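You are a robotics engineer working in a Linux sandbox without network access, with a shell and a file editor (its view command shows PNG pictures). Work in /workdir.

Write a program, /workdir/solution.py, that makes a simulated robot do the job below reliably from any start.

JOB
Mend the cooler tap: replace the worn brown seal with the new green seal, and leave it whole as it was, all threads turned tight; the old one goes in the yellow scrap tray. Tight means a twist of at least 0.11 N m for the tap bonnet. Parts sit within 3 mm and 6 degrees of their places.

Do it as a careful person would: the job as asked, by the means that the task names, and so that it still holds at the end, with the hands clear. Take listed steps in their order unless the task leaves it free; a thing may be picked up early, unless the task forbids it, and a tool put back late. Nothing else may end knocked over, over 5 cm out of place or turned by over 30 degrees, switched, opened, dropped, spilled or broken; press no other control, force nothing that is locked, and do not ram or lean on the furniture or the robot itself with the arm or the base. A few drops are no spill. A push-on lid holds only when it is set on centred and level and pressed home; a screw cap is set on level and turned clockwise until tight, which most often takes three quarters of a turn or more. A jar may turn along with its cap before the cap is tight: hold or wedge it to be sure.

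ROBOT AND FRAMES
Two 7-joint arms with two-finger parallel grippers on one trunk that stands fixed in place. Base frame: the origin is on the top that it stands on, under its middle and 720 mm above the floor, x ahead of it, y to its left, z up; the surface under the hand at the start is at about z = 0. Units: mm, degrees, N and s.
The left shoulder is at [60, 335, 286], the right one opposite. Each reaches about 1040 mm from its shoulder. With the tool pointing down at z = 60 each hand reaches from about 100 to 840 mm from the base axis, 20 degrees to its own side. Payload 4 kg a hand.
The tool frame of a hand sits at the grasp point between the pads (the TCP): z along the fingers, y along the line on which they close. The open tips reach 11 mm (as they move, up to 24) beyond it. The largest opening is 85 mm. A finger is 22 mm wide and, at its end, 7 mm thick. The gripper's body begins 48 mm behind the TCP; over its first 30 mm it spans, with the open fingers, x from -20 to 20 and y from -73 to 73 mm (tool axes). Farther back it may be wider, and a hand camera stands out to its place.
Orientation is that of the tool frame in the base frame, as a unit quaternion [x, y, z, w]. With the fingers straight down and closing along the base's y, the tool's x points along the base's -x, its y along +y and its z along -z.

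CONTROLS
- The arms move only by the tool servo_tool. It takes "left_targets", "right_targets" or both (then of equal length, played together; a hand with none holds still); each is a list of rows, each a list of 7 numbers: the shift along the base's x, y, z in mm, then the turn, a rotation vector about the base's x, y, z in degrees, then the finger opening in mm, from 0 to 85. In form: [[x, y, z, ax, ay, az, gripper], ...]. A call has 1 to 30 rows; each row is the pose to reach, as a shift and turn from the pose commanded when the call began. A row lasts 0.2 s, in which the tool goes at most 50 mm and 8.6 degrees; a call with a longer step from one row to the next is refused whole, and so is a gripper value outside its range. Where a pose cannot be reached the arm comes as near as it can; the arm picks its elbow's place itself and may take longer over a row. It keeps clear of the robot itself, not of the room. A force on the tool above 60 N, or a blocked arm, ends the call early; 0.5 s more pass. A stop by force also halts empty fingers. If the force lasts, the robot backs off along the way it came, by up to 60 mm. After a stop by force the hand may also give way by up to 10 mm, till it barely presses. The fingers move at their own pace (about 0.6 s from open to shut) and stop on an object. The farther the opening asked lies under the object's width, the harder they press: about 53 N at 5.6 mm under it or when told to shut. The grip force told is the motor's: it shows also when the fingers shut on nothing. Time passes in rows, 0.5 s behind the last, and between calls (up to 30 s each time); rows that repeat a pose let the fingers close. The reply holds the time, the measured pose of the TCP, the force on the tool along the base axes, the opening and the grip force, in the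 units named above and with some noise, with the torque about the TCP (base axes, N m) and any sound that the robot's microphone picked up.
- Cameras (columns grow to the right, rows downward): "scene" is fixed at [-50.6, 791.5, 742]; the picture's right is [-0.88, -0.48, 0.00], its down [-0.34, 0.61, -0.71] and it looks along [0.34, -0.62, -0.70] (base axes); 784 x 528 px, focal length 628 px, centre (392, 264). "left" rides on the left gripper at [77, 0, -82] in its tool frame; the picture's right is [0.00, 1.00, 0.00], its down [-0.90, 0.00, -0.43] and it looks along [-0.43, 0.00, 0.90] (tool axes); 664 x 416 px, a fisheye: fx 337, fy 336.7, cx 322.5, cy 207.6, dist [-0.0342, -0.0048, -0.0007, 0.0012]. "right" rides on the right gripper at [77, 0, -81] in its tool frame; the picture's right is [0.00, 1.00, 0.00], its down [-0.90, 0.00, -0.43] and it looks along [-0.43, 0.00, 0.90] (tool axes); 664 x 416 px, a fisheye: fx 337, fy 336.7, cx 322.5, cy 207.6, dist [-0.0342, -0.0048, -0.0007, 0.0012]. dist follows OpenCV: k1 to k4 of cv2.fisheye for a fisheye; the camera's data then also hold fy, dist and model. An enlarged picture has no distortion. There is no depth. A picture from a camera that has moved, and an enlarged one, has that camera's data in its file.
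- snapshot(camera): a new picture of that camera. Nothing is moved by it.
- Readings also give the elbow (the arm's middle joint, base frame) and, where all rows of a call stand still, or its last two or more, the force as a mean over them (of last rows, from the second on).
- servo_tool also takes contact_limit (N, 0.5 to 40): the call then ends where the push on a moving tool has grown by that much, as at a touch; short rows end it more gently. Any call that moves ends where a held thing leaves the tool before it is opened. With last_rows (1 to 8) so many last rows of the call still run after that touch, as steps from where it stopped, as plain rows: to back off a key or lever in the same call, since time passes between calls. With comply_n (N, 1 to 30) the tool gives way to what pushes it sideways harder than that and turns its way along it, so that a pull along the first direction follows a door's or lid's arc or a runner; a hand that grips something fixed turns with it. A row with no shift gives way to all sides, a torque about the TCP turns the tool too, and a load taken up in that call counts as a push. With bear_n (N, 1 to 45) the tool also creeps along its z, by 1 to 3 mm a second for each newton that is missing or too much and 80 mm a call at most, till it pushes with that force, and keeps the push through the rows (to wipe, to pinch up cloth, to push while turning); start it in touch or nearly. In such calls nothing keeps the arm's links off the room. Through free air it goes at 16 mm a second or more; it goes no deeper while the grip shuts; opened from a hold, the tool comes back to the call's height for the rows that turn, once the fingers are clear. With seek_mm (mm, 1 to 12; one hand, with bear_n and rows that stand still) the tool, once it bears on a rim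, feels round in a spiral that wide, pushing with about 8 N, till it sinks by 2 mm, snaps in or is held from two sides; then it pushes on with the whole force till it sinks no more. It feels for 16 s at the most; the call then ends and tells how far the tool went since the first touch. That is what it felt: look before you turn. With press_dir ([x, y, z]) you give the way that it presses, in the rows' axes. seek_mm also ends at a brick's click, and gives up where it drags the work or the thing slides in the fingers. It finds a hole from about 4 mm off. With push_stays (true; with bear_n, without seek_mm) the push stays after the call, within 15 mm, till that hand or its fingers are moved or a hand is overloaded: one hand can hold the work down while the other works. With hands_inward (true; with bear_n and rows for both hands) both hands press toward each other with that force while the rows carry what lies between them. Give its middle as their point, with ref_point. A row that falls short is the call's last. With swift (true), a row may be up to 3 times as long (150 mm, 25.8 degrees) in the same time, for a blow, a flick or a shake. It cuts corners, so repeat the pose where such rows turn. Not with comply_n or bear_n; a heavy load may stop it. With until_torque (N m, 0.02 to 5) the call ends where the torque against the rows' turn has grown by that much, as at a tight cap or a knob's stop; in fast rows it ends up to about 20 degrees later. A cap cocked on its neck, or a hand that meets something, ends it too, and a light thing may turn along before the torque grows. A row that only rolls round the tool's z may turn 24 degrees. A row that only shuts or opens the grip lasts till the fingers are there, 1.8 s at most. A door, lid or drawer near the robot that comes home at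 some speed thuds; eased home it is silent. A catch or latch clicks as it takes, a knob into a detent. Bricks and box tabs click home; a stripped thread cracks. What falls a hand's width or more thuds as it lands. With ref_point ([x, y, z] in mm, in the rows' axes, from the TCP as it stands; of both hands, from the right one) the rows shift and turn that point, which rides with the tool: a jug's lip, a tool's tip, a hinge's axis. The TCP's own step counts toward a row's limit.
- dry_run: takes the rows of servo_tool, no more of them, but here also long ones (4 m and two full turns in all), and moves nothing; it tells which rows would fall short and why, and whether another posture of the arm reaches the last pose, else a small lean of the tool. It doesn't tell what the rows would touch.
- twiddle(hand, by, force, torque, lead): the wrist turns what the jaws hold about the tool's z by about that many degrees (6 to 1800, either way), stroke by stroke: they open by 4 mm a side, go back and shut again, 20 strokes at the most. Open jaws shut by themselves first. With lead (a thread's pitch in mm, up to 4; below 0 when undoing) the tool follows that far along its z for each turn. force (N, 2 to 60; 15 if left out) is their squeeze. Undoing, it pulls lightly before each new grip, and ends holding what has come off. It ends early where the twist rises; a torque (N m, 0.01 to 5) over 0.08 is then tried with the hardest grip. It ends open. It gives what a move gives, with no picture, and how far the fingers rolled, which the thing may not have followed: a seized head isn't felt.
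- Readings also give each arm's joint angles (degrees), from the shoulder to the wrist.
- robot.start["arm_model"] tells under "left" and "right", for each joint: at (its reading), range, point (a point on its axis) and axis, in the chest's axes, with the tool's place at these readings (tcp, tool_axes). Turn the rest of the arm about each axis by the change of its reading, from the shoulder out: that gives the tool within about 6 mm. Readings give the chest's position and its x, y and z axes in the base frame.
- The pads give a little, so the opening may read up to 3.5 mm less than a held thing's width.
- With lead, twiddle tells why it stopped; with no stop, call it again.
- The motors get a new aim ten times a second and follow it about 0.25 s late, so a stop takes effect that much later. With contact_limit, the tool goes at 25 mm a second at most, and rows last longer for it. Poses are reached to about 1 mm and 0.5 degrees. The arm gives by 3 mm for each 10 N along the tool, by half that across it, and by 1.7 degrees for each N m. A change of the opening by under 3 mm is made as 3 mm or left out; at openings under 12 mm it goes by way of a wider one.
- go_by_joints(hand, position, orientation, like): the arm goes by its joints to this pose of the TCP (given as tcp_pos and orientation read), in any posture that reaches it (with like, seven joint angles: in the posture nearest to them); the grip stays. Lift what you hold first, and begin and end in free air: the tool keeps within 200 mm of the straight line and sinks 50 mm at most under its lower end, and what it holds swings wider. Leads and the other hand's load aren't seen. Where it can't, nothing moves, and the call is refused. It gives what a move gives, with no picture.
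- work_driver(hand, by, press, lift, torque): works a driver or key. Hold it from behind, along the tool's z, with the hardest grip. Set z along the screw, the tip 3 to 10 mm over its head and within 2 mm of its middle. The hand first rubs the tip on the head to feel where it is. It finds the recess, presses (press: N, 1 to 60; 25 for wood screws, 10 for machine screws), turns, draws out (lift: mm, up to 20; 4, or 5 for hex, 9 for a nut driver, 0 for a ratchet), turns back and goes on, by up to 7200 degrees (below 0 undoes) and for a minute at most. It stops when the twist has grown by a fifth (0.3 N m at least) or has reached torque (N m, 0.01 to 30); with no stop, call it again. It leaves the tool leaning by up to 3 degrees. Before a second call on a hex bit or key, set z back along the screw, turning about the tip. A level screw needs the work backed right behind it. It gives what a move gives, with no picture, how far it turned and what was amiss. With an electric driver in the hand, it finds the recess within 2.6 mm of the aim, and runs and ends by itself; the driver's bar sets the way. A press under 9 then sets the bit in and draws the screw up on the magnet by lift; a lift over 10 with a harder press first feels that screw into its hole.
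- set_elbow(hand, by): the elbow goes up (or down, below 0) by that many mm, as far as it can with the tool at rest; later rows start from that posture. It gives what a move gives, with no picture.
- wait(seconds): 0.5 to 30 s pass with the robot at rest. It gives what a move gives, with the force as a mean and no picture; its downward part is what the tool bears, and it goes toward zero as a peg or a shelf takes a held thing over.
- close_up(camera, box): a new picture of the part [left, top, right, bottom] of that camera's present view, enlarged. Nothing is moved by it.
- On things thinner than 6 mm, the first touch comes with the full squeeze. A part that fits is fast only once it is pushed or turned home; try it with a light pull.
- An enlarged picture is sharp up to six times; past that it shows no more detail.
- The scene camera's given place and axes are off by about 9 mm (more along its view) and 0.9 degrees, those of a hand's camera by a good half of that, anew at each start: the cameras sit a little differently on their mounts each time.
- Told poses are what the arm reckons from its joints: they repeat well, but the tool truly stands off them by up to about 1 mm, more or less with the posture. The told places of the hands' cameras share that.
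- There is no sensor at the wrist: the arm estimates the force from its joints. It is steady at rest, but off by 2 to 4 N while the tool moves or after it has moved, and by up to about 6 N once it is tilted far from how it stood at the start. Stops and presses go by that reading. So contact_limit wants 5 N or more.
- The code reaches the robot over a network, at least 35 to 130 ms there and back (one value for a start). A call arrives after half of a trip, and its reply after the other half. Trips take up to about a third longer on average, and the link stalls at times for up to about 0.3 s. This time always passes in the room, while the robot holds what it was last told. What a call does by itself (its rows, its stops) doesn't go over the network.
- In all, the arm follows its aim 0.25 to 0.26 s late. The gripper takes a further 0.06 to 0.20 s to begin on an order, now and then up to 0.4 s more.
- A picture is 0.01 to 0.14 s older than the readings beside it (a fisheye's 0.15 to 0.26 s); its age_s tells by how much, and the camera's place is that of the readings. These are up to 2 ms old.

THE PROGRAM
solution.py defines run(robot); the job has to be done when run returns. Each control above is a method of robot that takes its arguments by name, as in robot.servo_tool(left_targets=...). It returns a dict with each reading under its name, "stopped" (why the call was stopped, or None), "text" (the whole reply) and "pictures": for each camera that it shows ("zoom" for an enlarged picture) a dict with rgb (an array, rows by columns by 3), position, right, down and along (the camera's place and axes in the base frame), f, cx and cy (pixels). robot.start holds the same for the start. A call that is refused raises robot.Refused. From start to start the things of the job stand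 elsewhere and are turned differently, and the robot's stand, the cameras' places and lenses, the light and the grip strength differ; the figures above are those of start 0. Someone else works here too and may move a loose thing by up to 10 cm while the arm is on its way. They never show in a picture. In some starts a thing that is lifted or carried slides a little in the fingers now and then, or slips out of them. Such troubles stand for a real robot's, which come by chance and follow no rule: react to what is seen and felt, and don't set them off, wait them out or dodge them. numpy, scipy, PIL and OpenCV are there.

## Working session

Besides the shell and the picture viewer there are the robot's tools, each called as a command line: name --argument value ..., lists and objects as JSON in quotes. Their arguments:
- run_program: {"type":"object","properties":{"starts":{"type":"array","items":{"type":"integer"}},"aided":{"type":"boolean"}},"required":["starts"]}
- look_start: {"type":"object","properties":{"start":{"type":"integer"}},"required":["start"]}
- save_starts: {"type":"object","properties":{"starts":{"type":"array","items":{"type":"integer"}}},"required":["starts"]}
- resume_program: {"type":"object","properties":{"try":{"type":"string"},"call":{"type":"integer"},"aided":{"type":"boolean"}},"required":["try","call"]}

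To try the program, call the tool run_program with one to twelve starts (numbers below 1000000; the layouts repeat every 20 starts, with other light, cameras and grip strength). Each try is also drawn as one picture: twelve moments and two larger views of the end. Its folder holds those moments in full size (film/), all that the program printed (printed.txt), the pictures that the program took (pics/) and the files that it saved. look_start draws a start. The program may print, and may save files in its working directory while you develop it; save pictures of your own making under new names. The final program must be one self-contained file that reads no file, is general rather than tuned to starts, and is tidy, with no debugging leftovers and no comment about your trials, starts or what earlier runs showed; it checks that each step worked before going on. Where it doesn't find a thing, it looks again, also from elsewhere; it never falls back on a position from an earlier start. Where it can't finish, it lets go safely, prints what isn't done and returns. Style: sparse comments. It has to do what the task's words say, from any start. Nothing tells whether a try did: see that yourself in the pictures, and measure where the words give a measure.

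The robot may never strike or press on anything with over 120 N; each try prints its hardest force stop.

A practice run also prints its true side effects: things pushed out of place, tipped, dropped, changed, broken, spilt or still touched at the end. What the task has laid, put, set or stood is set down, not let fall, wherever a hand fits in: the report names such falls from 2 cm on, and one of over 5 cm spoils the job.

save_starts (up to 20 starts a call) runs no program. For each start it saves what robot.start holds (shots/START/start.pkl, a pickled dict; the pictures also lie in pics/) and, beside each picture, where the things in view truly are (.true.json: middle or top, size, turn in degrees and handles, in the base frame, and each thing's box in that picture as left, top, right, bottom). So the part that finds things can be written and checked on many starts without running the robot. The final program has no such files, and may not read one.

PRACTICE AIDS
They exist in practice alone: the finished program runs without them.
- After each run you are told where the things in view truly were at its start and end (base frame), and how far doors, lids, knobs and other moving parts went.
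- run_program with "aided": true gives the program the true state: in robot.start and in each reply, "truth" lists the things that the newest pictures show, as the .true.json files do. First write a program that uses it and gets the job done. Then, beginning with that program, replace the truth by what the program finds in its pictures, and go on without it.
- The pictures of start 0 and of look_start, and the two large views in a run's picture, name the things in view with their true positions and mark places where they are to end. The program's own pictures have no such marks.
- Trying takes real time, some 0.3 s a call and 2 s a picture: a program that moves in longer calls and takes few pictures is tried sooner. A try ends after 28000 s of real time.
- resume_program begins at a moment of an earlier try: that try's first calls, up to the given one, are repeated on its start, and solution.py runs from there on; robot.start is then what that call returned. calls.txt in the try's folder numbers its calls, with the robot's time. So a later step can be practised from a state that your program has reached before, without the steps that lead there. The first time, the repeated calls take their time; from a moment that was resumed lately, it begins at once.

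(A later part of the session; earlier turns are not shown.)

```bash
cd /workdir && cat src/60_room.py
```

```text
# ---------------------------------------------------------------- parts and the room

YAWS = range(0, 360, 15)
TIP_BEYOND, TIP_CLEAR = 7.0, 1.5
AWKWARD = 200.0
ROUND, ALONG_X, ALONG_Y, ALONG_Z = None, 0, 1, 2


class Part:
    """A loose part of the tap; a hold is a point, the axis that the pads close along and the width there.

    The first hold is the one that it goes onto the tap with.
    """

    def __init__(self, name, shape, colour, seat, middle, holds, sure=SURE):
        self.name, self.shape, self.colour, self.seat, self.sure = name, shape, colour, seat, sure
        self.middle, self.holds = np.array(middle, float), holds
        point, _, self.width = holds[0]
        self.grip, self.opening = point[2] + finger_tip(self.width) - TIP_BEYOND, self.width + 23
        self.body, self.on_tap, self.last_seen, self.home = None, False, None, None
        self.fell, self.failed = False, []

    @property
    def centre(self):
        return self.body.world(self.middle)

    @property
    def loose(self):
        return self.body is not None and not self.on_tap

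    def attitudes(self):
        """The ways it can rest on a level top."""
        yaws = [turn(a * UP) for a in range(0, 360, 10)]
        if self.shape is PADDLE:
            rests = [np.eye(3), turn([180, 0, 0]) @ turn([0, -10, 0]), turn([90, 0, 0]), turn([-90, 0, 0])]
            return [yaw @ rest for rest in rests for yaw in yaws]
        lying = [yaw @ turn([0, 90, 0]) for yaw in yaws]
        if self.shape is SEAL:
            return [np.eye(3)] + lying + [yaw @ turn([0, 101, 0]) for yaw in yaws]
        return [np.eye(3)] + (lying[:18] if self.shape is SPRING else lying + [turn([180, 0, 0])])

    def resting(self, point, floor):
        """Its resting poses round a point on a level top."""
        bodies = [Body(self.shape, at_height(point - R @ self.middle, 0), R) for R in self.attitudes()]
        return [Body(self.shape, body.p + (floor - body.bottom) * UP, body.R) for body in bodies]

    def leaning(self, point):
        """Poses round a point in all attitudes; a spring is alike at both ends, and a seal cannot stand on its stem."""
        count, lowest, spins = {PADDLE: (130, -1, range(0, 360, 18)), SEAL: (240, -0.5, [0]), SPRING: (140, 0, [0]),
                                BONNET: (240, -1, [0])}[self.shape]
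        attitudes = [turn(137.5 * k * UP) @ turn([0, np.degrees(np.arccos(z)), 0]) @ turn(spin * UP)
                     for k, z in enumerate(np.linspace(1, lowest, count)) for spin in spins]
        return [Body(self.shape, point - R @ self.middle, R) for R in attitudes]

    def lose(self):
        if self.body is not None:
            self.last_seen = self.centre
        self.body, self.on_tap = None, False

    def misses(self, point, within):
        """How many grips have failed near the point."""
        return sum(apart(point, pose.p) < within for pose in self.failed)

    def spin(self, before, after):
        """How far it has turned about the upright, as far as that shows."""
        if self.shape is PADDLE:
            return wrap(heading(after.R[:, 0]) - heading(before.R[:, 0]))
        return 0.0 if before.level else wrap(heading(after.R[:, 2]) - heading(before.R[:, 2]))

    def poses(self, body, hold, tilts, skews=(0,)):
        """Tool poses that put the pads on the hold."""
        point, axis, width = hold
        closing = np.cross(UP, body.R[:, 2]) if axis is ROUND else body.R[:, axis]
        yaws = [heading(closing) + side + skew for side in (90, -90) for skew in skews if abs(closing[2]) < 0.3]
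        return [Pose(body.world(point), yaw, tilt).backed(finger_tip(width) - TIP_BEYOND)
                for yaw in (YAWS if axis is ROUND and body.level else yaws) for tilt in tilts]

    def plain_grips(self, body, tilts):
        return [Grip(self, body, pose, hold[2], cost=15 * rank).cleared()
                for rank, hold in enumerate(self.holds[:1] if body.upright else self.holds[1:])
                for pose in self.poses(body, hold, tilts)]

    def tight_grips(self, body, tilts):
        """Grips for where there is little room: barely opened, skewed, off the middle or shallow."""
        grips = []
        for hold, slide, rise in itertools.product(self.holds, (0, -7, 7), (0, 4, 8)):
            for pose in self.poses(body, hold, tilts, (0, -18, 18)):
                grip = Grip(self, body, pose.to(pose.p + slide * direction(pose.yaw)), hold[2]).cleared()
                cost = 2 * abs(slide) + 5 * rise
                grips.append(Grip(self, body, grip.pose.raised(rise), hold[2], cost=cost, tight=True))
        return grips

    def righting_grips(self, body, tilts):
        """Grips that set it down upright, or a quarter turn nearer to that."""
        ends = [body]
        if self.shape is SPRING:
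            ends.append(Body(SPRING, body.world(2 * self.middle), body.R @ turn([180, 0, 0])))
        holds, grips = [hold for hold in self.holds[1:] if hold[1] is self.holds[1][1]], []
        for end, (rank, hold) in itertools.product(ends, enumerate(holds)):
            for pose in self.poses(body, hold, tilts):
                axis = end.R[:, 2] @ pose.R
                tilt = np.degrees(np.arctan2(axis[0], -axis[2]))
                if end.R[2, 2] < -0.7:
                    tilt = pose.tilt - np.copysign(90, pose.tilt)
                if abs(tilt) < 85:
                    grips.append(Grip(self, end, pose, hold[2], tilt, cost=30 * rank).cleared())
        return grips


class Grip:
    """A part as it lies in the fingers: the pose that takes it and the tool's tilt that sets it down."""

    def __init__(self, part, body, pose, width, tilt=None, cost=0.0, tight=False):
        self.part, self.width, self.cost, self.tight = part, width, cost, tight
        self.opening = min(width + (11 if tight else 23), 85)
        self.tilt = pose.tilt if tilt is None else tilt
        self.pose, self.R, self.offset = pose, pose.R.T @ body.R, (body.p - pose.p) @ pose.R

    def body(self, pose):
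        return Body(self.part.shape, pose.p + pose.R @ self.offset, pose.R @ self.R)

    def cleared(self):
        """Shift the grip till the finger tips miss the table, both in taking the part and in setting it down."""
        for pose in (Pose(np.zeros(3), 0, self.tilt), self.pose):
            corner = pose.p[2] + pose.R[2, 2] * finger_tip(self.width) - 11 * abs(pose.R[2, 0])
            shift = pose.R[2] * max(self.body(pose).bottom + TIP_CLEAR - corner, 0)
            self.pose, self.offset = self.pose.to(self.pose.p + self.pose.R @ shift), self.offset - shift
        return self

    def placing(self, point, yaw):
        """The tool pose that rests the part on the point."""
        pose = Pose(np.zeros(3), yaw, self.tilt)
        body = self.body(pose)
        middle = body.p if body.upright else body.world(self.part.shape.hull).mean(0)
        return pose.to(point - at_height(middle, body.bottom))

    def balls(self):
        points = self.part.shape.hull @ self.R.T + self.offset
        return np.c_[points, np.full(len(points), 6.0)]


class Room:
    """What stands where, and how the hands get about in it."""

    def __init__(self, arms, parts):
        self.arms, self.parts = arms, parts
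        self.stand, self.tray, self.leaflet, self.fences = None, None, [], []
        self.cells = grid(np.arange(-100, 1000, 5), np.arange(-900, 900, 5), [0])[:, :, 0]
        self.bare = np.zeros(self.cells.shape[:2], bool)
        self.taken = []
        self.random = np.random.default_rng(0)

    def note_bare(self, view):
        self.bare |= (view.sample(view.mask("table"), self.cells) > 0.9) & view.shows(self.cells)

    def fence(self):
        """Keep the hands from the bins at the bench's sides, and from the wall behind the leaflet."""
        front = self.stand.R[:, 0]
        back = min(self.leaflet[1].world(SHEET_PROP.hull) @ front) if self.leaflet else self.stand.p @ front - 350
        self.fences = [Body(BINS, self.stand.p, self.stand.R, 10.0), Body(WALL, back * front, self.stand.R)]

    def on_bench(self, point):
        return apart(point, self.stand.p) < 560 and all(body.distance(at_height(point, 9)) > -9 for body in self.fences)

    def things(self, skip=()):
        bodies = [self.stand, self.tray, *(part.body for part in self.parts)]
        return [body for body in bodies if body is not None and body not in skip]

    def screens(self, part, arm):
        """What may hide the part from a camera; a tray that is not yet measured is left out."""
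        return [body for body in self.things([part.body]) + self.furniture(arm) if body.shape is not ROUGH_TRAY]

    def furniture(self, arm):
        bodies = [Body(MAST, at_height(arm.chest, 0), margin=8), *self.leaflet, *self.fences]
        bodies += [Body(COLUMN, other.base, margin=8) for other in self.arms]
        return bodies + [Body(UPRIGHT_ARM, other.base, margin=8) for other in self.arms if other is not arm]

    def floor(self, point):
        """The height of the top under the point: the table, the tap's plate or the tray's bottom."""
        plates = [body for body in (self.stand, self.tray) if body is not None]
        return 4.0 if any(body.shape.distance(body.local(at_height(point, 2))) < 0 for body in plates) else 0.0

    def cost(self, arm, poses, opening, skip=(), grip=None, leaving=False, tight=False):
        """How awkward or narrow each pose is; infinite where it is out of reach or hits something.

        When leaving, the hand stands at the first pose and may stay as near to a thing as it is there.
        A tight pose may use up the things' margins.
        """
        p, R = np.reshape([pose.p for pose in poses], (-1, 3)), np.reshape([pose.R for pose in poses], (-1, 3, 3))
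        costs, forearm = arm.posture(p, R)
        if leaving:
            costs[length(p - p[0]) < 20] = 0
        good = np.flatnonzero(np.isfinite(costs))
        if len(good):
            balls = hand_balls(opening) if grip is None else np.vstack([hand_balls(opening), grip.balls()])
            points = np.concatenate([p[good, None] + balls[:, :3] @ R[good].transpose(0, 2, 1), forearm[good]], 1)
            radii = np.r_[balls[:, 3], [50] * 3]
            gaps = [(body.distance(points) - radii).min(1) + tight * body.margin
                    for body in self.things(skip) + self.furniture(arm)]
            gaps.append((points[..., 2] - radii).min(1))
            for gap in gaps:
                least = min(0, gap[0] - 0.5) if leaving else 0
                costs[good] += np.where(gap < least, np.inf, np.maximum(25 - gap, 0))
            if leaving:
                costs[good] += np.maximum(85 - gaps[-1], 0)
        return costs

    def access(self, arm, poses, opening, skip=(), tight=False):
        """The cost of coming down to each pose."""
        costs = self.cost(arm, poses, opening, skip, tight=tight)
        for back in (20, NEARBY, None):
            good = np.flatnonzero(np.isfinite(costs))
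            earlier = [poses[i].backed(back) if back else poses[i].hover() for i in good]
            costs[good] = np.maximum(costs[good], self.cost(arm, earlier, opening, skip, tight=tight and bool(back)))
        return costs

    def waypoints(self, arm, start, goal):
        """Poses that a way from the start to the goal may pass."""
        poses = [Pose(at_height(a.p, z), b.yaw, b.tilt) for a in (start, goal) for b in (start, goal)
                 for z in (150, 190, 250, 340)]
        ends = np.array([[*pose.p, arm.roll(pose), pose.tilt] for pose in (start, goal)])
        low, high = ends.min(0) - [220, 220, 0, 30, 0], ends.max(0) + [220, 220, 0, 30, 0]
        low[2], high[2] = 130, max(high[2], 260)
        return poses + [arm.rolled(v[:3], v[3], v[4]) for v in self.random.uniform(low, high, (300, 5))]

    def routes(self, arm, goal, grip):
        """Free ways to the goal, each leg checked only when a shortest way would use it."""
        start, width = arm.pose, arm.opening if grip is None else grip.width
        poses = [start, goal] + self.waypoints(arm, start, goal)
        costs = self.cost(arm, poses, width, grip=grip, leaving=True)
        if not np.isfinite(costs[1]):
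            return
        poses, costs = list(itertools.compress(poses, np.isfinite(costs))), costs[np.isfinite(costs)]
        places = np.array([[*pose.p, arm.roll(pose), 2 * pose.tilt] for pose in poses])
        lengths = length(places[:, None] - places) + 40
        weights = lengths * (1 + (costs[:, None] + costs) / 120)
        checked = set()
        for _ in range(400):
            totals, previous = dijkstra(weights, indices=0, return_predecessors=True)
            if not np.isfinite(totals[1]):
                return
            way = [1]
            while way[0]:
                way.insert(0, previous[way[0]])
            legs = [leg for leg in zip(way, way[1:]) if leg not in checked]
            for i, j in legs:
                steps = arm.between([poses[i], poses[j]], 15, 8)
                along = self.cost(arm, [start] + steps, width, grip=grip, leaving=True)[1:]
                weights[i, j] = weights[j, i] = lengths[i, j] * (1 + (along.mean() + along.max()) / 120)
                checked.add((i, j))
            if not legs:
                yield [poses[i] for i in way[1:]]
                weights[max(zip(way, way[1:]), key=lambda leg: lengths[leg])] = np.inf

    def travel(self, arm, goal, then=(), grip=None):
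        """Take the hand to the goal through free air; False if there is no way, or none on from there."""
        arm.straighten()
        if goal.near(arm.pose, 1, 1):
            return True
        for route in itertools.islice(self.routes(arm, goal, grip), 3):
            if arm.can(*route, *then):
                arm.go(*route)
                arm.straighten()
                if not goal.near(arm.pose, 30, 10):
                    raise Trouble(f"the {arm.name} arm wound up on its way")
                return True
        return False

    def spots(self, worker, skip=(), near=None):
        """Free places on the table with their costs; the best are roomy, near and easy for the working arm."""
        bare = cv2.morphologyEx(self.bare.astype(np.uint8), cv2.MORPH_CLOSE, np.ones((2, 2)))
        room = 5 * cv2.distanceTransform(bare, cv2.DIST_L2, 5)[::4, ::4].ravel()
        points = self.cells[::4, ::4].reshape(-1, 3)
        costs = apart(points, self.stand.p if near is None else near) / 6
        costs += np.maximum(80 - room, 0) / 3 + 60 * (room < 45)
        costs[apart(points, self.stand.p) > 450] = np.inf
        for body in self.things(skip):
            gap = body.distance(points + 3 * UP)
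            costs += np.where(gap < 45, np.inf, np.maximum(90 - gap, 0))
        for body in self.furniture(worker):
            gap = body.distance(points + 40 * UP)
            costs += np.where(gap < 50, np.inf, np.maximum(150 - gap, 0) / 3)
        for point in self.taken:
            costs[apart(points, point) < 60] = np.inf
        points, costs = points[np.isfinite(costs)], costs[np.isfinite(costs)]
        poses = [worker.rolled(point + 30 * UP, roll) for roll in (-90, -45, 0, 45, 90) for point in points]
        costs += np.minimum(np.sort(self.access(worker, poses, 62, skip).reshape(5, -1), 0)[:2], AWKWARD).sum(0)
        spots = []
        for cost, point in cheapest(list(zip(costs, points)), costs):
            if len(spots) < 50 and all(apart(point, spot) > 35 for _, spot in spots):
                spots.append((cost, point))
        return spots
```

```bash
cd /workdir && cat src/30_view.py src/40_fit.py
```

```text
# ---------------------------------------------------------------- pictures

HUES = {"blue": (200, 245, 0.4, 1), "green": (105, 170, 0.35, 1), "yellow": (34, 60, 0.65, 1),
        "brown": (18, 38, 0.33, 0.64)}


def blur(image, sigma):
    return cv2.GaussianBlur(image, (0, 0), sigma)


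class View:
    """One picture with its camera; the mount is a correction (shift, turn) of the told place."""

    def __init__(self, picture, mount=np.zeros(6), grey=None, hand=None):
        self.rgb = picture["rgb"].astype(np.float32) + 3
        self.told_p = np.array(picture["position"], float)
        axes = np.array([picture["right"], picture["down"], picture["along"]], float)
        self.told_R = Rotation.from_matrix(axes.T).as_matrix()
        self.focal = np.array([picture["f"], picture.get("fy", picture["f"])], float)
        self.centre = np.array([picture["cx"], picture["cy"]], float) - 0.5
        self.dist = picture["dist"] if picture.get("model") == "fisheye" else None
        self.size = np.array(self.rgb.shape[1::-1])
        self.hand = hand
        self.fields, self.masks = {}, {}
        self.mount(mount)
        self.grey = self.table_colour() if grey is None else grey

    def mount(self, mount):
        self.p = self.told_p + self.told_R @ mount[:3]
        self.R = self.told_R @ turn(mount[3:])

    def stretch(self, angle):
        return 1 + angle ** 2 * np.polyval(self.dist[::-1], angle ** 2)

    def project(self, points):
        v = (points - self.p) @ self.R
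        if self.dist is None:
            return v[..., :2] / np.maximum(v[..., 2:], 1e-3) * self.focal + self.centre
        radial = np.hypot(v[..., 0], v[..., 1]) + 1e-9
        angle = np.minimum(np.arctan2(radial, v[..., 2]), 1.5)
        return v[..., :2] * (angle * self.stretch(angle) / radial)[..., None] * self.focal + self.centre

    def hit(self, pixels, z=0.0):
        """Where the pixels' rays meet the level z."""
        m = (pixels - self.centre) / self.focal
        if self.dist is not None:
            angle = radial = length(m) + 1e-9
            for _ in range(6):
                angle = radial / self.stretch(angle)
            m = m * (np.tan(angle) / radial)[..., None]
        ray = np.concatenate([m, np.ones_like(m[..., :1])], -1) @ self.R.T
        return self.p + ray * ((z - self.p[2]) / np.minimum(ray[..., 2], -1e-3))[..., None]

    def shows(self, points, others=()):
        """Which points are in the picture and hidden neither by the hand nor by the other bodies."""
        pixels = self.project(points)
        seen = ((pixels > 1) & (pixels < self.size - 2)).all(-1)
        for other in others:
            seen &= ~other.hides(points, self.p)
        return seen if self.hand is None else seen & ~self.hand.hides(points, self.p, -1.0)

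    def sample(self, image, points):
        """The image's values at points laid out in rows and columns; 0 outside it."""
        pixels = np.clip(self.project(points), -9, 9999).astype(np.float32)
        return cv2.remap(image.astype(np.float32, copy=False), pixels, None, cv2.INTER_LINEAR)

    def table_colour(self):
        """The common grey on the level of the table that is darker than the wall and the arms."""
        points = grid(np.arange(0, 700, 6), np.arange(-600, 600, 6), [0])[:, :, 0]
        colours = self.sample(cv2.blur(self.rgb, (3, 3)), points)[self.shows(points)]
        colours = colours[(colours.min(1) > 0.6 * colours.max(1)) & (colours.min(1) > 20)]
        if len(colours) < 50:
            return np.full(3, 100, np.float32)
        level = np.log(colours.mean(1))
        steps = np.arange(4.1, 5.2, 0.05)
        peak = steps[np.argmax([(np.abs(level - step) < 0.15).sum() * np.exp(-1.3 * step) for step in steps])]
        return np.median(colours[np.argsort(np.abs(level - peak))[:len(level) // 5]], 0)

    def hsv(self):
        return cv2.split(cv2.cvtColor(blur(self.rgb, 0.8) / self.grey, cv2.COLOR_RGB2HSV))

    def mask(self, colour):
        if colour not in self.masks:
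            self.masks[colour] = self.pixels_of(colour).astype(np.float32)
        return self.masks[colour]

    def pixels_of(self, colour):
        hue, saturation, value = self.hsv
        if colour == "white":
            return (saturation < 0.3) & (value > 1.45)
        if colour == "cream":
            return (saturation < 0.3) & (value > 1.25)
        if colour == "steel":
            scale = self.focal[0] * max(-self.R[2, 2], 0.3) / self.p[2]
            fine, coarse = (blur(np.log(self.rgb.mean(2) + 8), k * max(scale, 1.7)) for k in (0.25, 0.8))
            striped = (np.abs(fine - coarse) > 0.03).astype(np.float32)
            return (blur(striped, 2.5 * scale) > 0.5) & (blur(saturation, scale) < 0.2)
        if colour == "table":
            level = blur(np.log(value), 0.8)
            slope = np.hypot(*np.gradient(level))
            return (saturation < 0.12) & (value > 0.55) & (value < 1.5) & (slope < 0.03)
        low, high, least, most = HUES[colour]
        return (hue > low) & (hue < high) & (saturation > least) & (saturation <= most) & (value > 0.3)

    def blobs(self, colour, z, smallest, largest):
        """Middles of the patches of a colour whose area on the level z suits."""
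        mask = cv2.morphologyEx(self.mask(colour).astype(np.uint8), cv2.MORPH_CLOSE, np.ones((3, 3)))
        found = []
        for contour in cv2.findContours(mask, cv2.RETR_LIST, cv2.CHAIN_APPROX_NONE)[0]:
            moments = cv2.moments(self.hit(contour[:, 0].astype(float), z)[:, :2].astype(np.float32))
            if len(contour) > 8 and smallest < moments["m00"] < largest:
                found.append(np.array([moments["m10"] / moments["m00"], moments["m01"] / moments["m00"], z]))
        return found

    def table_round(self, point, inner, outer):
        """The share of a ring round the point that shows bare table."""
        ring = np.array([[at_height(point, 0) + r * direction(a) for a in range(0, 360, 10)]
                         for r in np.linspace(inner, outer, 4)])
        seen = self.shows(ring)
        return self.sample(self.mask("table"), ring)[seen].sum() / max(seen.sum(), 40)

    def edge_field(self, pixels):
        """Edge strength and doubled edge direction at a scale of so many pixels."""
        sigma = 2 ** (round(2 * np.log2(max(0.45 * pixels, 0.7))) / 2)
        if sigma not in self.fields:
            image = blur(np.log(self.rgb + 8), sigma) * (2.5 * sigma)
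            image = image - 0.6 * image.mean(2, keepdims=True)
            dx, dy = cv2.Sobel(image, -1, 1, 0) / 8, cv2.Sobel(image, -1, 0, 1) / 8
            xx, yy, xy = (dx * dx).sum(2), (dy * dy).sum(2), (dx * dy).sum(2)
            strength = np.sqrt(xx + yy) + 1e-6
            field = np.dstack([xx - yy, 2 * xy]) / (strength * (strength + 0.08))[..., None]
            self.fields[sigma] = blur(field, 0.8 * sigma)
        return self.fields[sigma]


def spot_colour(views, colour, z, areas, ring):
    """Places of coloured things that stand on the bare table, the likeliest first."""
    found = [(view.table_round(point, *ring), point) for view in views for point in view.blobs(colour, z, *areas)]
    places = []
    for share, point in sorted(found, key=lambda item: -item[0]):
        if share > 0.25 and length(point) < 1200 and all(apart(point, other) > 45 for other in places):
            places.append(point)
    return places


def find_leaflet(views, tap):
    """The leaflet that stands behind the tap, from its printed face and its edges against the table."""
    slope = np.array([-np.sin(np.radians(SHEET_LEAN)), 0, np.cos(np.radians(SHEET_LEAN))])
    side = np.array([0, 1.0, 0])
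    along, rise = np.linspace(-200, 200, 14), np.linspace(10, 230, 7)
    face = np.array([y * side + h * slope for y in along[::2] for h in rise[1::2]])
    inside = np.array([y * side + 5 * slope for y in along] + [y * side + h * slope for y in (-205, 205) for h in rise])
    outward = np.array([[1.0, 0, 0]] * len(along) + [s * side for s in (-1, 1) for _ in rise])
    images = []
    for view in views:
        white = view.mask("white").astype(np.uint8)
        paper = cv2.morphologyEx(white, cv2.MORPH_CLOSE, np.ones((11, 11)))
        ink = np.minimum(cv2.blur((paper - white).astype(np.float32), (41, 41)) * 15, 1)
        images.append((view, paper.astype(np.float32), ink, view.mask("table")))

    def score(places, gap):
        R = turn(places[:, 2:] * UP)
        feet = places * [1, 1, 0]

        def put(points):
            return np.einsum("nij,kj->nki", R, points) + feet[:, None]

        total = 0
        for view, paper, ink, table in images:
            edge = view.sample(paper, put(inside - outward * gap / 2))
            edge *= view.sample(table, put(inside + outward * (gap + 12)))
            total = total + edge.mean(1) * (0.2 + view.sample(ink, put(face)).mean(1))
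        return total

    facings = heading(tap.R[:, 0]) + np.arange(-56, 57, 4)
    offsets = grid(np.arange(60, 400, 12), np.arange(-300, 301, 20), facings).reshape(-1, 3)
    feet = tap.p - np.einsum("nij,nj->ni", turn(offsets[:, 2:] * UP), offsets * [1, 1, 0])
    places = np.c_[feet[:, :2], offsets[:, 2]]
    best = places[np.argmax(np.concatenate([score(part, 14) for part in np.array_split(places, 4)]))]
    for step in (6, 2):
        places = best + grid(*[np.arange(-4, 5)] * 3).reshape(-1, 3) * [step, step, step / 4]
        scores = score(places, step)
        best = places[scores >= 0.98 * scores.max()].mean(0)
    if scores.max() < 0.15:
        return []
    foot, R = at_height(best, 0), turn(best[2] * UP)
    return [Body(SHEET, foot, R @ turn([0, -SHEET_LEAN, 0]), 16.0), Body(SHEET_PROP, foot, R, 16.0)]
# ---------------------------------------------------------------- measuring

LEVEL, FREE = np.eye(3)[:2], np.eye(3)
SURE, OVERLAP, GRAIN = 0.3, 5.0, 0.8


def colour_share(views, points, shifts, colour, others):
    """How much of the points shows the colour, for each of the shifts."""
    total, count = np.zeros(len(shifts)), 1e-6
    for view in views:
        seen = points[view.shows(points, others)]
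        if len(seen) and len(shifts):
            total += view.sample(view.mask(colour), seen + shifts[:, None]).sum(1)
            count += len(seen)
    return total / count


def edge_share(views, body, shifts, step, others):
    """How well the pictures' edges follow the body's, for each of the shifts."""
    total, count = np.zeros(len(shifts)), 0.0
    scale = np.clip(step, 0.5, GRAIN if body.shape.ribs else np.inf)
    for view in views:
        points, tangents = body.shape.edges(body.local(view.p), max(1.0, 1.2 * step))
        points, tangents = body.world(points), tangents @ body.R.T
        seen = view.shows(points, others)
        count += max(seen.sum(), 0.6 * len(seen))
        if seen.any():
            points, tangents = points[seen], tangents[seen]
            run = unit(view.project(points + 0.1 * tangents) - view.project(points))
            normal = np.stack([run[:, 1] ** 2 - run[:, 0] ** 2, -2 * run[:, 0] * run[:, 1]], -1)
            field = view.edge_field(scale * view.focal[0] / length(body.p - view.p))
            total += (view.sample(field, points + shifts[:, None]) * normal).sum((1, 2))
    return total / count


def fit(views, guesses, reach, slides=LEVEL, spins=(), others=(), colour=None):
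    """The pose near one of the guesses whose outline, and colour if given, suit the pictures best, and how well."""
    def best_shift(body, step, cells):
        shifts = grid(*[np.arange(-cells, cells + 1) * step] * len(slides)).reshape(-1, len(slides)) @ np.array(slides)
        shifts, weights = shifts[body.bottom + shifts[:, 2] > -OVERLAP], 1.0
        if colour is not None:
            core = body.world(body.shape.core)
            shifts = shifts[colour_share(views, core[::5], shifts, colour, ()) > 0.15]
            weights = np.minimum(colour_share(views, core, shifts, colour, others) / 0.5, 1)
        if not len(shifts):
            return 0.0, body
        scores = weights * edge_share(views, body, shifts, step, others)
        return scores.max(), Body(body.shape, body.p + shifts[np.argmax(scores)], body.R)

    def refine(body):
        for step in (0.67 * wide, 1.0, 0.5, 0.25, 0.12):
            score, body = best_shift(body, step, 2)
            for axis in spins:
                turned = [body.turned(axis * k * step * 1.6) for k in (-2, -1, 0, 1, 2)]
                score, body = max((best_shift(one, step, 2) for one in turned), key=lambda item: item[0])
        return score, body

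    wide = max(1.5, reach / 10)
    coarse = [best_shift(guess, wide, int(np.ceil(reach / wide))) for guess in guesses]
    coarse.sort(key=lambda item: -item[0])
    free = len(slides) == 3
    starts = itertools.islice((body for _, body in coarse if not free or body.gap(others) > -OVERLAP), 6 if free else 4)
    score, body = max(map(refine, starts), key=lambda item: item[0], default=(0.0, guesses[0]))
    return body, score


def fit_tap(view, shape, blob, spacing):
    """The tap whose paddle shows at the blob, and how well it fits."""
    guesses = [Body(shape, at_height(blob - 22 * direction(a), 0), turn(a * UP)) for a in range(0, 360, spacing)]
    return fit([view], guesses, 14, spins=[UP])


def spot_tap(views):
    """What looks most like the tap on bare table, or None."""
    best, likeliest = 0.015, None
    for view in views:
        for blob in view.blobs("blue", 97, 400, 4000):
            share = view.table_round(blob, 110, 150)
            if share > 0.2 and length(blob) < 1100:
                tap, score = fit_tap(view, TAP, blob, 10)
                if share * score ** 2 > best:
                    best, likeliest = share * score ** 2, tap
    return likeliest


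def table_texture(view, points):
    """The table's grain seen from above, and where it is the bare table's."""
    image = np.log(view.sample(view.rgb, points) + 1)
    level = image.mean(2)
    smooth = blur(level, 1.2)
    grain = smooth - blur(level, 4)
    usual = np.log(view.grey + 1)
    tint = blur(image - level[..., None], 2) - (usual - usual.mean())
    bare = (np.abs(smooth - usual.mean()) < 0.6) & (np.abs(grain) < 0.09) & (length(tint) < 0.12)
    return grain, cv2.erode(bare.astype(np.uint8), np.ones((45, 45)), borderValue=0) > 0


def peak_offset(before, at, after):
    return 0.5 * (before - after) / min(before - 2 * at + after, -1e-6)


def calibrate(views, centre):
    """The camera mount that makes the table's grain agree between views; None if it does not."""
    points = grid(np.arange(-200, 200), np.arange(-200, 200), [0])[:, :, 0] + at_height(centre, 0)
    mount, half = np.zeros(6), 18
    for reach in (24, 4):
        for view in views:
            view.mount(mount)
        textures = [table_texture(view, points) for view in views]
        pairs, wide = [], half + reach
        for (first, (grain, bare)), (second, (other, other_bare)) in itertools.combinations(zip(views, textures), 2):
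            here, there = [], []
            for i, j in itertools.product(range(wide, 400 - wide, 20), repeat=2):
                if bare[i, j] and other_bare[i, j]:
                    fits = cv2.matchTemplate(other[i - wide:i + wide + 1, j - wide:j + wide + 1],
                                             grain[i - half:i + half + 1, j - half:j + half + 1], cv2.TM_CCOEFF_NORMED)
                    a, b = np.unravel_index(np.argmax(fits), fits.shape)
                    if fits[a, b] > 0.6 and 0 < a < 2 * reach and 0 < b < 2 * reach:
                        here.append(points[i, j])
                        there.append(points[i, j] + [a - reach + peak_offset(*fits[a - 1:a + 2, b]),
                                                     b - reach + peak_offset(*fits[a, b - 1:b + 2]), 0])
            if here:
                seen = first.project(np.array(here)), second.project(np.array(there))
                pairs += [(first, second, *seen), (second, first, *seen[::-1])]

        def misfit(trial):
            for view in views:
                view.mount(trial)
            errors = [(second.project(first.hit(a)) - b).ravel() for first, second, a, b in pairs]
            return np.concatenate(errors + [trial * [0.1, 0.1, 0.1, 1, 1, 1]])

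        result = least_squares(misfit, mount, loss="soft_l1", f_scale=0.3)
        mount = result.x
    errors = misfit(mount)
    return mount if len(errors) > 400 and np.median(np.abs(errors)) < 0.6 else None
```

```bash
cd /workdir && ls runs | tail -30 && cat ed.py && cat build.py && cat src/10_base.py
```

```text
032_start76
032_start78
032_start79
032_start80
032_start81
032_start82
033_start212
033_start213
033_start214
033_start215
033_start216
033_start217
033_start218
033_start219
033_start220
033_start221
033_start222
033_start223
034_start224
034_start225
034_start226
034_start227
034_start228
034_start229
034_start230
034_start231
034_start232
034_start233
034_start234
034_start235
def sub(f,*pairs):
    f='/workdir/src/'+f; s=open(f).read()
    for a,b in zip(pairs[::2],pairs[1::2]):
        assert s.count(a)==1,(s.count(a),a[:80])
        s=s.replace(a,b)
    open(f,'w').write(s)
def func(f,name,new):
    """replace a def (method or function) by name"""
    import re
    f='/workdir/src/'+f; s=open(f).read()
    m=list(re.finditer(r'^( *)def '+name+r'\(',s,re.M)); assert len(m)==1,(name,len(m)); m=m[0]
    e=re.compile(r'\n+(?= {0,%d}[^ \n])'%len(m.group(1))).search(s,m.end())
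    end=e.start() if e else len(s.rstrip('\n'))
    if new: s=s[:m.start()]+new.strip('\n')+s[end:]
    else: s=s[:m.start()]+s[e.end():]
    open(f,'w').write(s)
import glob,sys
parts=[open(f).read().strip('\n') for f in sorted(glob.glob('/workdir/src/[0-9]*.py'))]
open('/workdir/core.py','w').write('\n\n\n'.join(parts)+'\n')
if len(sys.argv)>1:
    extra=[] if sys.argv[1]=='final' else [open(f'/workdir/src/{n}.py').read() for n in sys.argv[1:]]
    open('/workdir/solution.py','w').write('\n\n\n'.join(parts+extra)+'\n')
"""Mend the cooler tap: strip it, swap the worn seal for the new one and build it up again."""
import contextlib
import functools
import itertools

import cv2
import numpy as np
from scipy.optimize import least_squares
from scipy.sparse.csgraph import dijkstra
from scipy.spatial.transform import Rotation

UP = np.array([0.0, 0.0, 1.0])


class Trouble(Exception):
    """A step did not work and may be tried again."""


class Dropped(Trouble):
    """The held part left the fingers."""


class OutOfReach(Trouble):
    """The arm fell short of a pose."""


class GiveUp(Exception):
    """The job cannot be finished."""


def wrap(angle):
    return (angle + 180) % 360 - 180


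def turn(vector):
    return Rotation.from_rotvec(vector, degrees=True).as_matrix()


def heading(vector):
    return np.degrees(np.arctan2(vector[..., 1], vector[..., 0]))


def direction(angle):
    return np.array([np.cos(np.radians(angle)), np.sin(np.radians(angle)), 0.0])


def length(vector):
    return np.linalg.norm(vector, axis=-1)


def unit(vector):
    return vector / (length(vector)[..., None] + 1e-9)


def angle_between(a, b):
    return np.degrees(np.arccos(np.clip((unit(a) * unit(b)).sum(-1), -1, 1)))


def at_height(point, z):
    return np.array([point[0], point[1], z], float)


def apart(a, b):
    return length(np.asarray(a)[..., :2] - np.asarray(b)[..., :2])


def cheapest(items, costs):
    """The items whose cost is finite, the cheapest first."""
    return [items[i] for i in np.argsort(costs) if np.isfinite(costs[i])]


def grid(*axes):
    return np.stack(np.meshgrid(*axes, indexing="ij"), -1).astype(float)
```

```bash
cd /workdir && cat src/50_arm.py && ls ex
```

```text
# ---------------------------------------------------------------- arms

UPPER_ARM, FOREARM, WRIST, SHOULDER_Z = 420.0, 314.0, 309.5, 286.0
READY_OUT, READY_Z = 420.0, 430.0
HOVER_Z, NEARBY = 150.0, 45.0
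CAMERA = np.array([77.0, 0.0, -82.0])
HALF_PARKED, PARKED = (4, 50, 85), (2, 25, 45)


class Pose:
    """A tool pose: the camera is opposite the yaw, and a tilt leans the wrist toward the yaw."""

    def __init__(self, p, yaw, tilt=0.0):
        self.p, self.yaw, self.tilt = np.array(p, float), yaw, tilt
        (c, s, _), (ct, st, _) = direction(yaw), direction(tilt)
        self.R = np.array([[-ct * c, -s, -st * c], [-ct * s, c, -st * s], [st, 0, -ct]])

    def to(self, p):
        return Pose(p, self.yaw, self.tilt)

    def at(self, z):
        return self.to(at_height(self.p, z))

    def raised(self, by):
        return self.to(self.p + by * UP)

    def backed(self, by):
        return self.to(self.p - by * self.R[:, 2])

    def hover(self):
        """Where the way to this pose leaves the free air."""
        return self.backed(NEARBY).at(max(self.backed(NEARBY).p[2], HOVER_Z))

    def near(self, other, distance, angle):
        turned = abs(wrap(self.yaw - other.yaw)) + abs(self.tilt - other.tilt)
        return length(self.p - other.p) < distance and turned < angle


class Arm:
    def __init__(self, robot, name):
        self.robot, self.name, self.reading = robot, name, robot.start
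        self.model = robot.start["arm_model"][name]
        self.chest = np.array(robot.start["chest position"], float)
        self.base = at_height(self.chest + self.model["point"][0], 0)
        self.opening = 85.0
        self.mount, self.grey = None, None
        self.home_bearing = self.bearing(self.pose.p)
        self.parked = False

    def read(self, key):
        return np.array(self.reading[f"{self.name}_{key}"], float)

    def heard(self, sound):
        return sound in str(self.reading.get("heard"))

    @property
    def R(self):
        return Rotation.from_quat(self.read("orientation")).as_matrix()

    @property
    def pose(self):
        R = self.R
        yaw = heading(R[:, 1]) - 90
        return Pose(self.read("tcp_pos"), yaw, np.degrees(np.arctan2(-R[:, 2] @ direction(yaw), -R[2, 2])))

    def bearing(self, point):
        return heading(point - self.base)

    def roll(self, pose):
        """The tool's yaw counted from the middle of the last joint's range."""
        return wrap(pose.yaw - self.bearing(pose.p) + 180)

    def rolling(self, poses):
        """A small cost for how far the hand has to roll to each pose."""
        return np.abs(np.array([self.roll(pose) for pose in poses]) - self.roll(self.pose)) / 10

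    def rolled(self, p, roll, tilt=0.0):
        return Pose(p, self.bearing(p) - 180 + roll, tilt)

    @staticmethod
    def fold(out, up):
        """Shoulder and elbow angles that put the wrist so far out from the shoulder and above it."""
        span = np.hypot(out, up)
        shoulder = np.arccos(np.clip((UPPER_ARM ** 2 + span ** 2 - FOREARM ** 2) / (2 * UPPER_ARM * span), -1, 1))
        elbow = np.arccos(np.clip((span ** 2 - UPPER_ARM ** 2 - FOREARM ** 2) / (2 * UPPER_ARM * FOREARM), -1, 1))
        return np.degrees([np.arctan2(out, up) - shoulder, elbow])

    def posture(self, p, R):
        """For tool poses with the elbow up: how awkward they are (infinite out of reach) and points on the forearm."""
        along, across = R[..., 2], R[..., 1]
        wrist = p - WRIST * along
        reach = wrist - at_height(self.base, SHOULDER_Z)
        span = length(reach)
        lean, bend = self.fold(length(reach[:, :2]), reach[:, 2])
        slope = np.radians(lean + bend)[:, None]
        forearm = np.sin(slope) * unit(reach * [1, 1, 0]) + np.cos(slope) * UP
        flex, hinge = angle_between(forearm, along), np.cross(along, forearm)
        # The wrist flips over where the hand comes into line with the forearm, or bends back beyond it.
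        crook = np.degrees(np.arctan2((hinge * unit(np.cross(reach, UP))).sum(1), (forearm * along).sum(1)))
        roll = np.maximum(angle_between(hinge, across), abs(wrap(heading(across) + 90 - self.bearing(p))))
        excess = np.maximum([(span - 660) / 4, 2 * (8 - lean), (roll - 100) / 2, flex - 100, 15 - crook], 0).sum(0)
        reached = (262 < span) & (span < 729) & (lean > -25) & (reach[:, 0] > -60)
        reached &= (crook > 5) & (flex < 112) & (roll < 152)
        strain = np.where(reached, excess + roll / 20 + angle_between(along, -UP) / 2, np.inf)
        return strain, wrist[:, None] - np.array([[80.0], [160.0], [240.0]]) * forearm[:, None]

    def call(self, control, **arguments):
        self.reading = getattr(self.robot, control)(**arguments)
        return self.reading

    def play(self, rows, **options):
        """Run rows of shift and turn; True if a touch or twist that was asked for ended them."""
        targets = [[*map(float, row), float(self.opening)] for row in rows]
        reply = self.call("servo_tool", **{f"{self.name}_targets": targets}, **options)
        stopped = reply["stopped"]
        if stopped and "left the tool" in stopped:
            raise Dropped("a part slipped out of the fingers")
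        if stopped and ("asked" in stopped or "seek_mm" in options):
            return True
        if stopped:
            raise Trouble(f"the {self.name} arm was stopped: {stopped}")
        if "out of reach" in reply["text"] and np.any(rows):
            raise OutOfReach(f"the {self.name} arm fell short")
        return False

    def between(self, poses, step, swing):
        """The poses on the way through the given ones, so many mm and degrees apart at most."""
        way = []
        for a, b in zip(poses, poses[1:]):
            first, last = np.r_[a.p, self.roll(a), a.tilt], np.r_[b.p, self.roll(b), b.tilt]
            near = max(min(apart(a.p, self.base), apart(b.p, self.base), apart((a.p + b.p) / 2, self.base)), 100)
            angle = np.hypot(abs(last[3] - first[3]) + np.degrees(apart(a.p, b.p) / near), b.tilt - a.tilt)
            count = int(max(length(b.p - a.p) / step, angle / swing)) + 1
            way += [self.rolled(v[:3], v[3], v[4]) for v in np.linspace(first, last, count + 1)[1:]] + [b]
        return way

    def rows(self, poses):
        start, R, rows, last = self.read("tcp_pos"), self.R, [], np.zeros(3)
        for pose in poses:
            vector = Rotation.from_matrix(pose.R @ R.T).as_rotvec(degrees=True)
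            last = min((vector + 360 * k * unit(vector) for k in (-1, 0, 1)), key=lambda v: length(v - last))
            rows.append(np.r_[pose.p - start, last])
        return rows

    def can(self, *poses):
        way = self.between([self.pose, *poses], 250, 50)
        targets = [[*map(float, row), float(self.opening)] for row in self.rows(way[:30])]
        return not self.robot.dry_run(**{f"{self.name}_targets": targets}).get(f"{self.name} hand would fall short")

    def go(self, *poses, step=38.0, **options):
        way = self.between([self.pose, *poses], step, 7.0)
        way.append(way[-1])
        for part in np.array_split(way, (len(way) + 29) // 30):
            if self.play(self.rows(part), **options):
                return True
        return False

    def settle(self, pose):
        """Take out what the arm stands off the pose."""
        for _ in range(3):
            if apart(self.pose.p, pose.p) < 0.25:
                break
            self.go(pose)

    def nudge(self, rise, roll=0.0, step=2.0, swing=8.0, **options):
        """Shift and roll about the upright from the pose commanded last; for moves in contact."""
        count = min(int(max(abs(rise) / step, abs(roll) / swing) - 1e-6) + 1, 30)
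        return self.play([(0, 0, rise * k / count, 0, 0, roll * k / count) for k in range(1, count + 1)], **options)

    def grip(self, opening):
        self.opening = opening
        self.nudge(0)
        return float(self.read("grip_width"))

    def take_posture(self, bearing, lean, bend, flex, roll):
        """Go by the joints to a posture with the elbow up and in the plane of the arm."""
        axes = np.array(self.model["axis"], float)
        side = np.sign(axes[0, 2])
        joints = [side * bearing, lean, 0, bend, 0, flex, side * roll]
        R, p = np.array(self.model["tool_axes"], float).T, np.array(self.model["tcp"], float)
        for joint, at, point, axis in list(zip(joints, self.model["at"], self.model["point"], axes))[::-1]:
            step = turn(unit(axis) * (joint - at))
            R, p = step @ R, step @ (p - point) + point
        self.call("go_by_joints", hand=self.name, position=(p + self.chest).tolist(),
                  orientation=Rotation.from_matrix(R).as_quat().tolist(), like=[float(j) for j in joints])
        if self.reading["stopped"]:
            raise Trouble(f"the {self.name} arm was stopped: {self.reading['stopped']}")

    def rise(self):
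        """Draw the hand up and in from wherever it hangs."""
        p = self.pose.p
        shift = self.base + min(apart(p, self.base), READY_OUT) * direction(self.bearing(p)) + READY_Z * UP - p
        count = int(length(shift) / 35) + 1
        with contextlib.suppress(OutOfReach):
            self.play([np.r_[shift * k / count, 0, 0, 0] for k in range(1, count + 1)])

    def ready(self):
        lean, bend = self.fold(READY_OUT, READY_Z + WRIST - SHOULDER_Z)
        if self.parked:
            self.take_posture(self.home_bearing, *HALF_PARKED, 0)
        self.take_posture(self.home_bearing, lean, bend, 180 - lean - bend, 0)
        self.parked = False

    def park(self):
        """Stand the arm upright over its own foot."""
        for posture in (HALF_PARKED, PARKED):
            self.take_posture(self.home_bearing, *posture, 0)
        self.parked = True

    def unwind(self):
        """Take an arm whose joints have wound up back to the plain posture, high over the bench."""
        self.rise()
        self.ready()

    def straighten(self):
        if np.abs(self.read("joint angles")[[2, 4]]).max() > 115:
            self.unwind()
        elif abs(self.read("joint angles")[2]) > 35:
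            self.call("set_elbow", hand=self.name, by=100)

    def view(self, picture):
        hand = Body(hand_shape(float(self.read("grip_width"))), self.read("tcp_pos"), self.R)
        return View(picture, np.zeros(6) if self.mount is None else self.mount, self.grey, hand)

    def snapshot(self):
        return self.view(self.robot.snapshot(camera=self.name)["pictures"][self.name])

    def close_up(self, wide, point, radius):
        """An enlarged picture round a point of the present wide view."""
        middle = wide.project(point)
        half = np.clip(wide.focal[0] * radius / length(point - wide.p), 30, 200)
        middle = np.clip(middle, half, wide.size - half)
        box = [int(v) for v in (*(middle - half), *(middle + half))]
        return self.view(self.robot.close_up(camera=self.name, box=box)["pictures"]["zoom"])
a1.py
c1.py
c2.py
c3.py
cal.py
chk.py
cv.py
data.py
dims.py
drops.py
e1.py
e2.py
e3.py
e4.py
e5.py
e6.py
e7.py
e8.py
ev.py
f1.py
k1.py
k2.py
k3.py
k4.py
l1.py
l2.py
l3.py
lay.py
lg.py
lg2.py
lib.py
lib2.py
lib3.py
m1.py
m2.py
mk.py
p1.py
p2.py
r68.py
r74.py
rect.py
s1.py
s2.py
s3.py
s4.py
shots.py
sim.py
surv.py
synth.py
t7.py
t8.py
t_hand.py
t_scene.py
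v012.py
```

```bash
cd /workdir && d=runs/034_start227; ls $d; ls $d/pics | tail -30; cat $d/printed.txt; cat $d/pics/177_left.json 2>/dev/null | head -40; sed -n 1,60p ex/sim.py
```

```text
calls.txt
film
film.png
pics
printed.txt
solution.py
118_left.json
118_left.png
130_left.json
130_left.png
131_zoom.json
131_zoom.png
145_left.json
145_left.png
158_left.json
158_left.png
159_zoom.json
159_zoom.png
171_left.json
171_left.png
172_left.json
172_left.png
173_scene.json
173_scene.png
177_left.json
177_left.png
181_left.json
181_left.png
185_left.json
185_left.png
191_left.json
191_left.png
196_left.json
196_left.png
200_left.json
200_left.png
done: find the tap
done: pull the paddle
done: unscrew the bonnet
done: take the spring out
Stopped: the scrap tray is not to be found. Not done: scrap the worn seal, put the new seal in, put the spring in, screw the bonnet tight, press the paddle on.
{"position": [439.0, -318.0, 281.0], "right": [-0.8686, -0.4955, -0.0038], "down": [-0.4956, 0.8686, 0.0015], "along": [0.0026, 0.0033, -1.0], "f": 337.0, "cx": 322.5, "cy": 207.6, "fy": 336.7, "dist": [-0.0342, -0.0048, -0.0007, 0.0012], "model": "fisheye", "age_s": 0.22}"""offline kinematic harness: planning only"""
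import sys,pickle,json,glob,time,copy,io,contextlib; sys.path.insert(0,'/workdir')
import core
from core import *
np.set_printoptions(suppress=True,precision=1,linewidth=200)
class Refused(Exception): pass
class Fake:
    Refused=Refused
    def __init__(s,n):
        s.start=pickle.load(open(f'/workdir/shots/{n}/start.pkl','rb')); s.r={k:v for k,v in s.start.items() if k not in('pictures','arm_model')}; s.r['stopped']=None; s.r['text']=''
        s.T={}
        for f in glob.glob(f'/workdir/shots/{n}/pics/*.true.json'):
            d=json.load(open(f)); d=d if isinstance(d,list) else d.get('things',d)
            for t in d:
                if 'centre' in t: s.T[t['name']]=t
        for h in('left','right'): s.r[h+'_joint angles']=[0]*7
        s.rows=0
    def servo_tool(s,**a):
        h='left' if 'left_targets' in a else 'right'; rows=np.array(a[h+'_targets']); r=rows[-1]; s.rows+=len(rows)+3
        assert len(rows)<=30
        s.r=dict(s.r); s.r[h+'_tcp_pos']=list(np.array(s.r[h+'_tcp_pos'])+r[:3])
        s.r[h+'_orientation']=(Rotation.from_rotvec(r[3:6],degrees=True)*Rotation.from_quat(s.r[h+'_orientation'])).as_quat()
        s.r[h+'_grip_width']=r[6] if r[6] else s.width
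        return s.r
    def go_by_joints(s,hand,position,orientation,like):
        s.r=dict(s.r); s.r[hand+'_tcp_pos']=position; s.r[hand+'_orientation']=orientation; return s.r
    def dry_run(s,**a): return {}
    def wait(s,**a): return s.r
Arm.snapshot=lambda s:'view'
class Sim(Job):
    def __init__(s,n):
        super().__init__(Fake(n)); s.n=n; s.moves=[]; s.true={}
    def scene(s): return View(s.robot.start['pictures']['scene'])
    def calibrate(s,arm):
        arm.mount=np.zeros(6)
        for _,spot in s.room.spots(arm)[:1]: s.see(spot,200)
    def see(s,point,r):
        room=s.room; tap=np.array(s.robot.T['tap bonnet']['centre'])*[1,1,0]; R=turn((s.robot.T['blue tap paddle']['yaw']-90)*UP); L=(room.cells-tap)@R
        ok=(apart(room.cells,point)<r)&(np.abs(L[...,1])<430)&(L[...,0]<350)&(L[...,0]>-450)
        for b in room.things()+[Body(COLUMN,a.base) for a in s.arms]+[Body(MAST,at_height(s.arms[0].chest,0))]: ok&=b.distance(room.cells+3*UP)>8
        for b in room.leaflet: ok&=(b.distance(room.cells+3*UP)>0)&~b.hides(room.cells,at_height(point,300))
        room.bare|=ok
    def find_tap(s,views):
        rough=s.room.stand.p
        T=s.robot.T; p=np.array(T['tap bonnet']['centre'])*[1,1,0]; R=turn((T['blue tap paddle']['yaw']-90)*UP)
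        assert s.look_over(rough,(210,250))
        s.scene_error=rough-p
        for v in views: v.p=v.p-s.scene_error
        s.lay_out(Body(HEAD,p,R),views)
        t=T['new green seal']; s.new_seal.body=Body(SEAL,at_height(t['centre'],0))
        t=T.get('yellow scrap tray') or dict(centre=[183,-132],yaw=67); s.true_tray=Body(TRAY,at_height(t['centre'],0),turn(t['yaw']*UP))
        s.see(p,250); return True
    def find_tray(s):
        if not s.look_over(s.true_tray.p,(190,250)): raise GiveUp('tray unseen')
        s.room.tray=s.true_tray
    def track(s,part,wide,reach): return s.true.get(part) or part.body
    def search(s,part):
        part.body=s.true[part]; s.look_over(part.body.p,(220,280)); s.see(part.body.p,200)
    def is_bare(s,spot): return True
    def lower(s,pose,beyond): s.arm.go(pose); return 0
```

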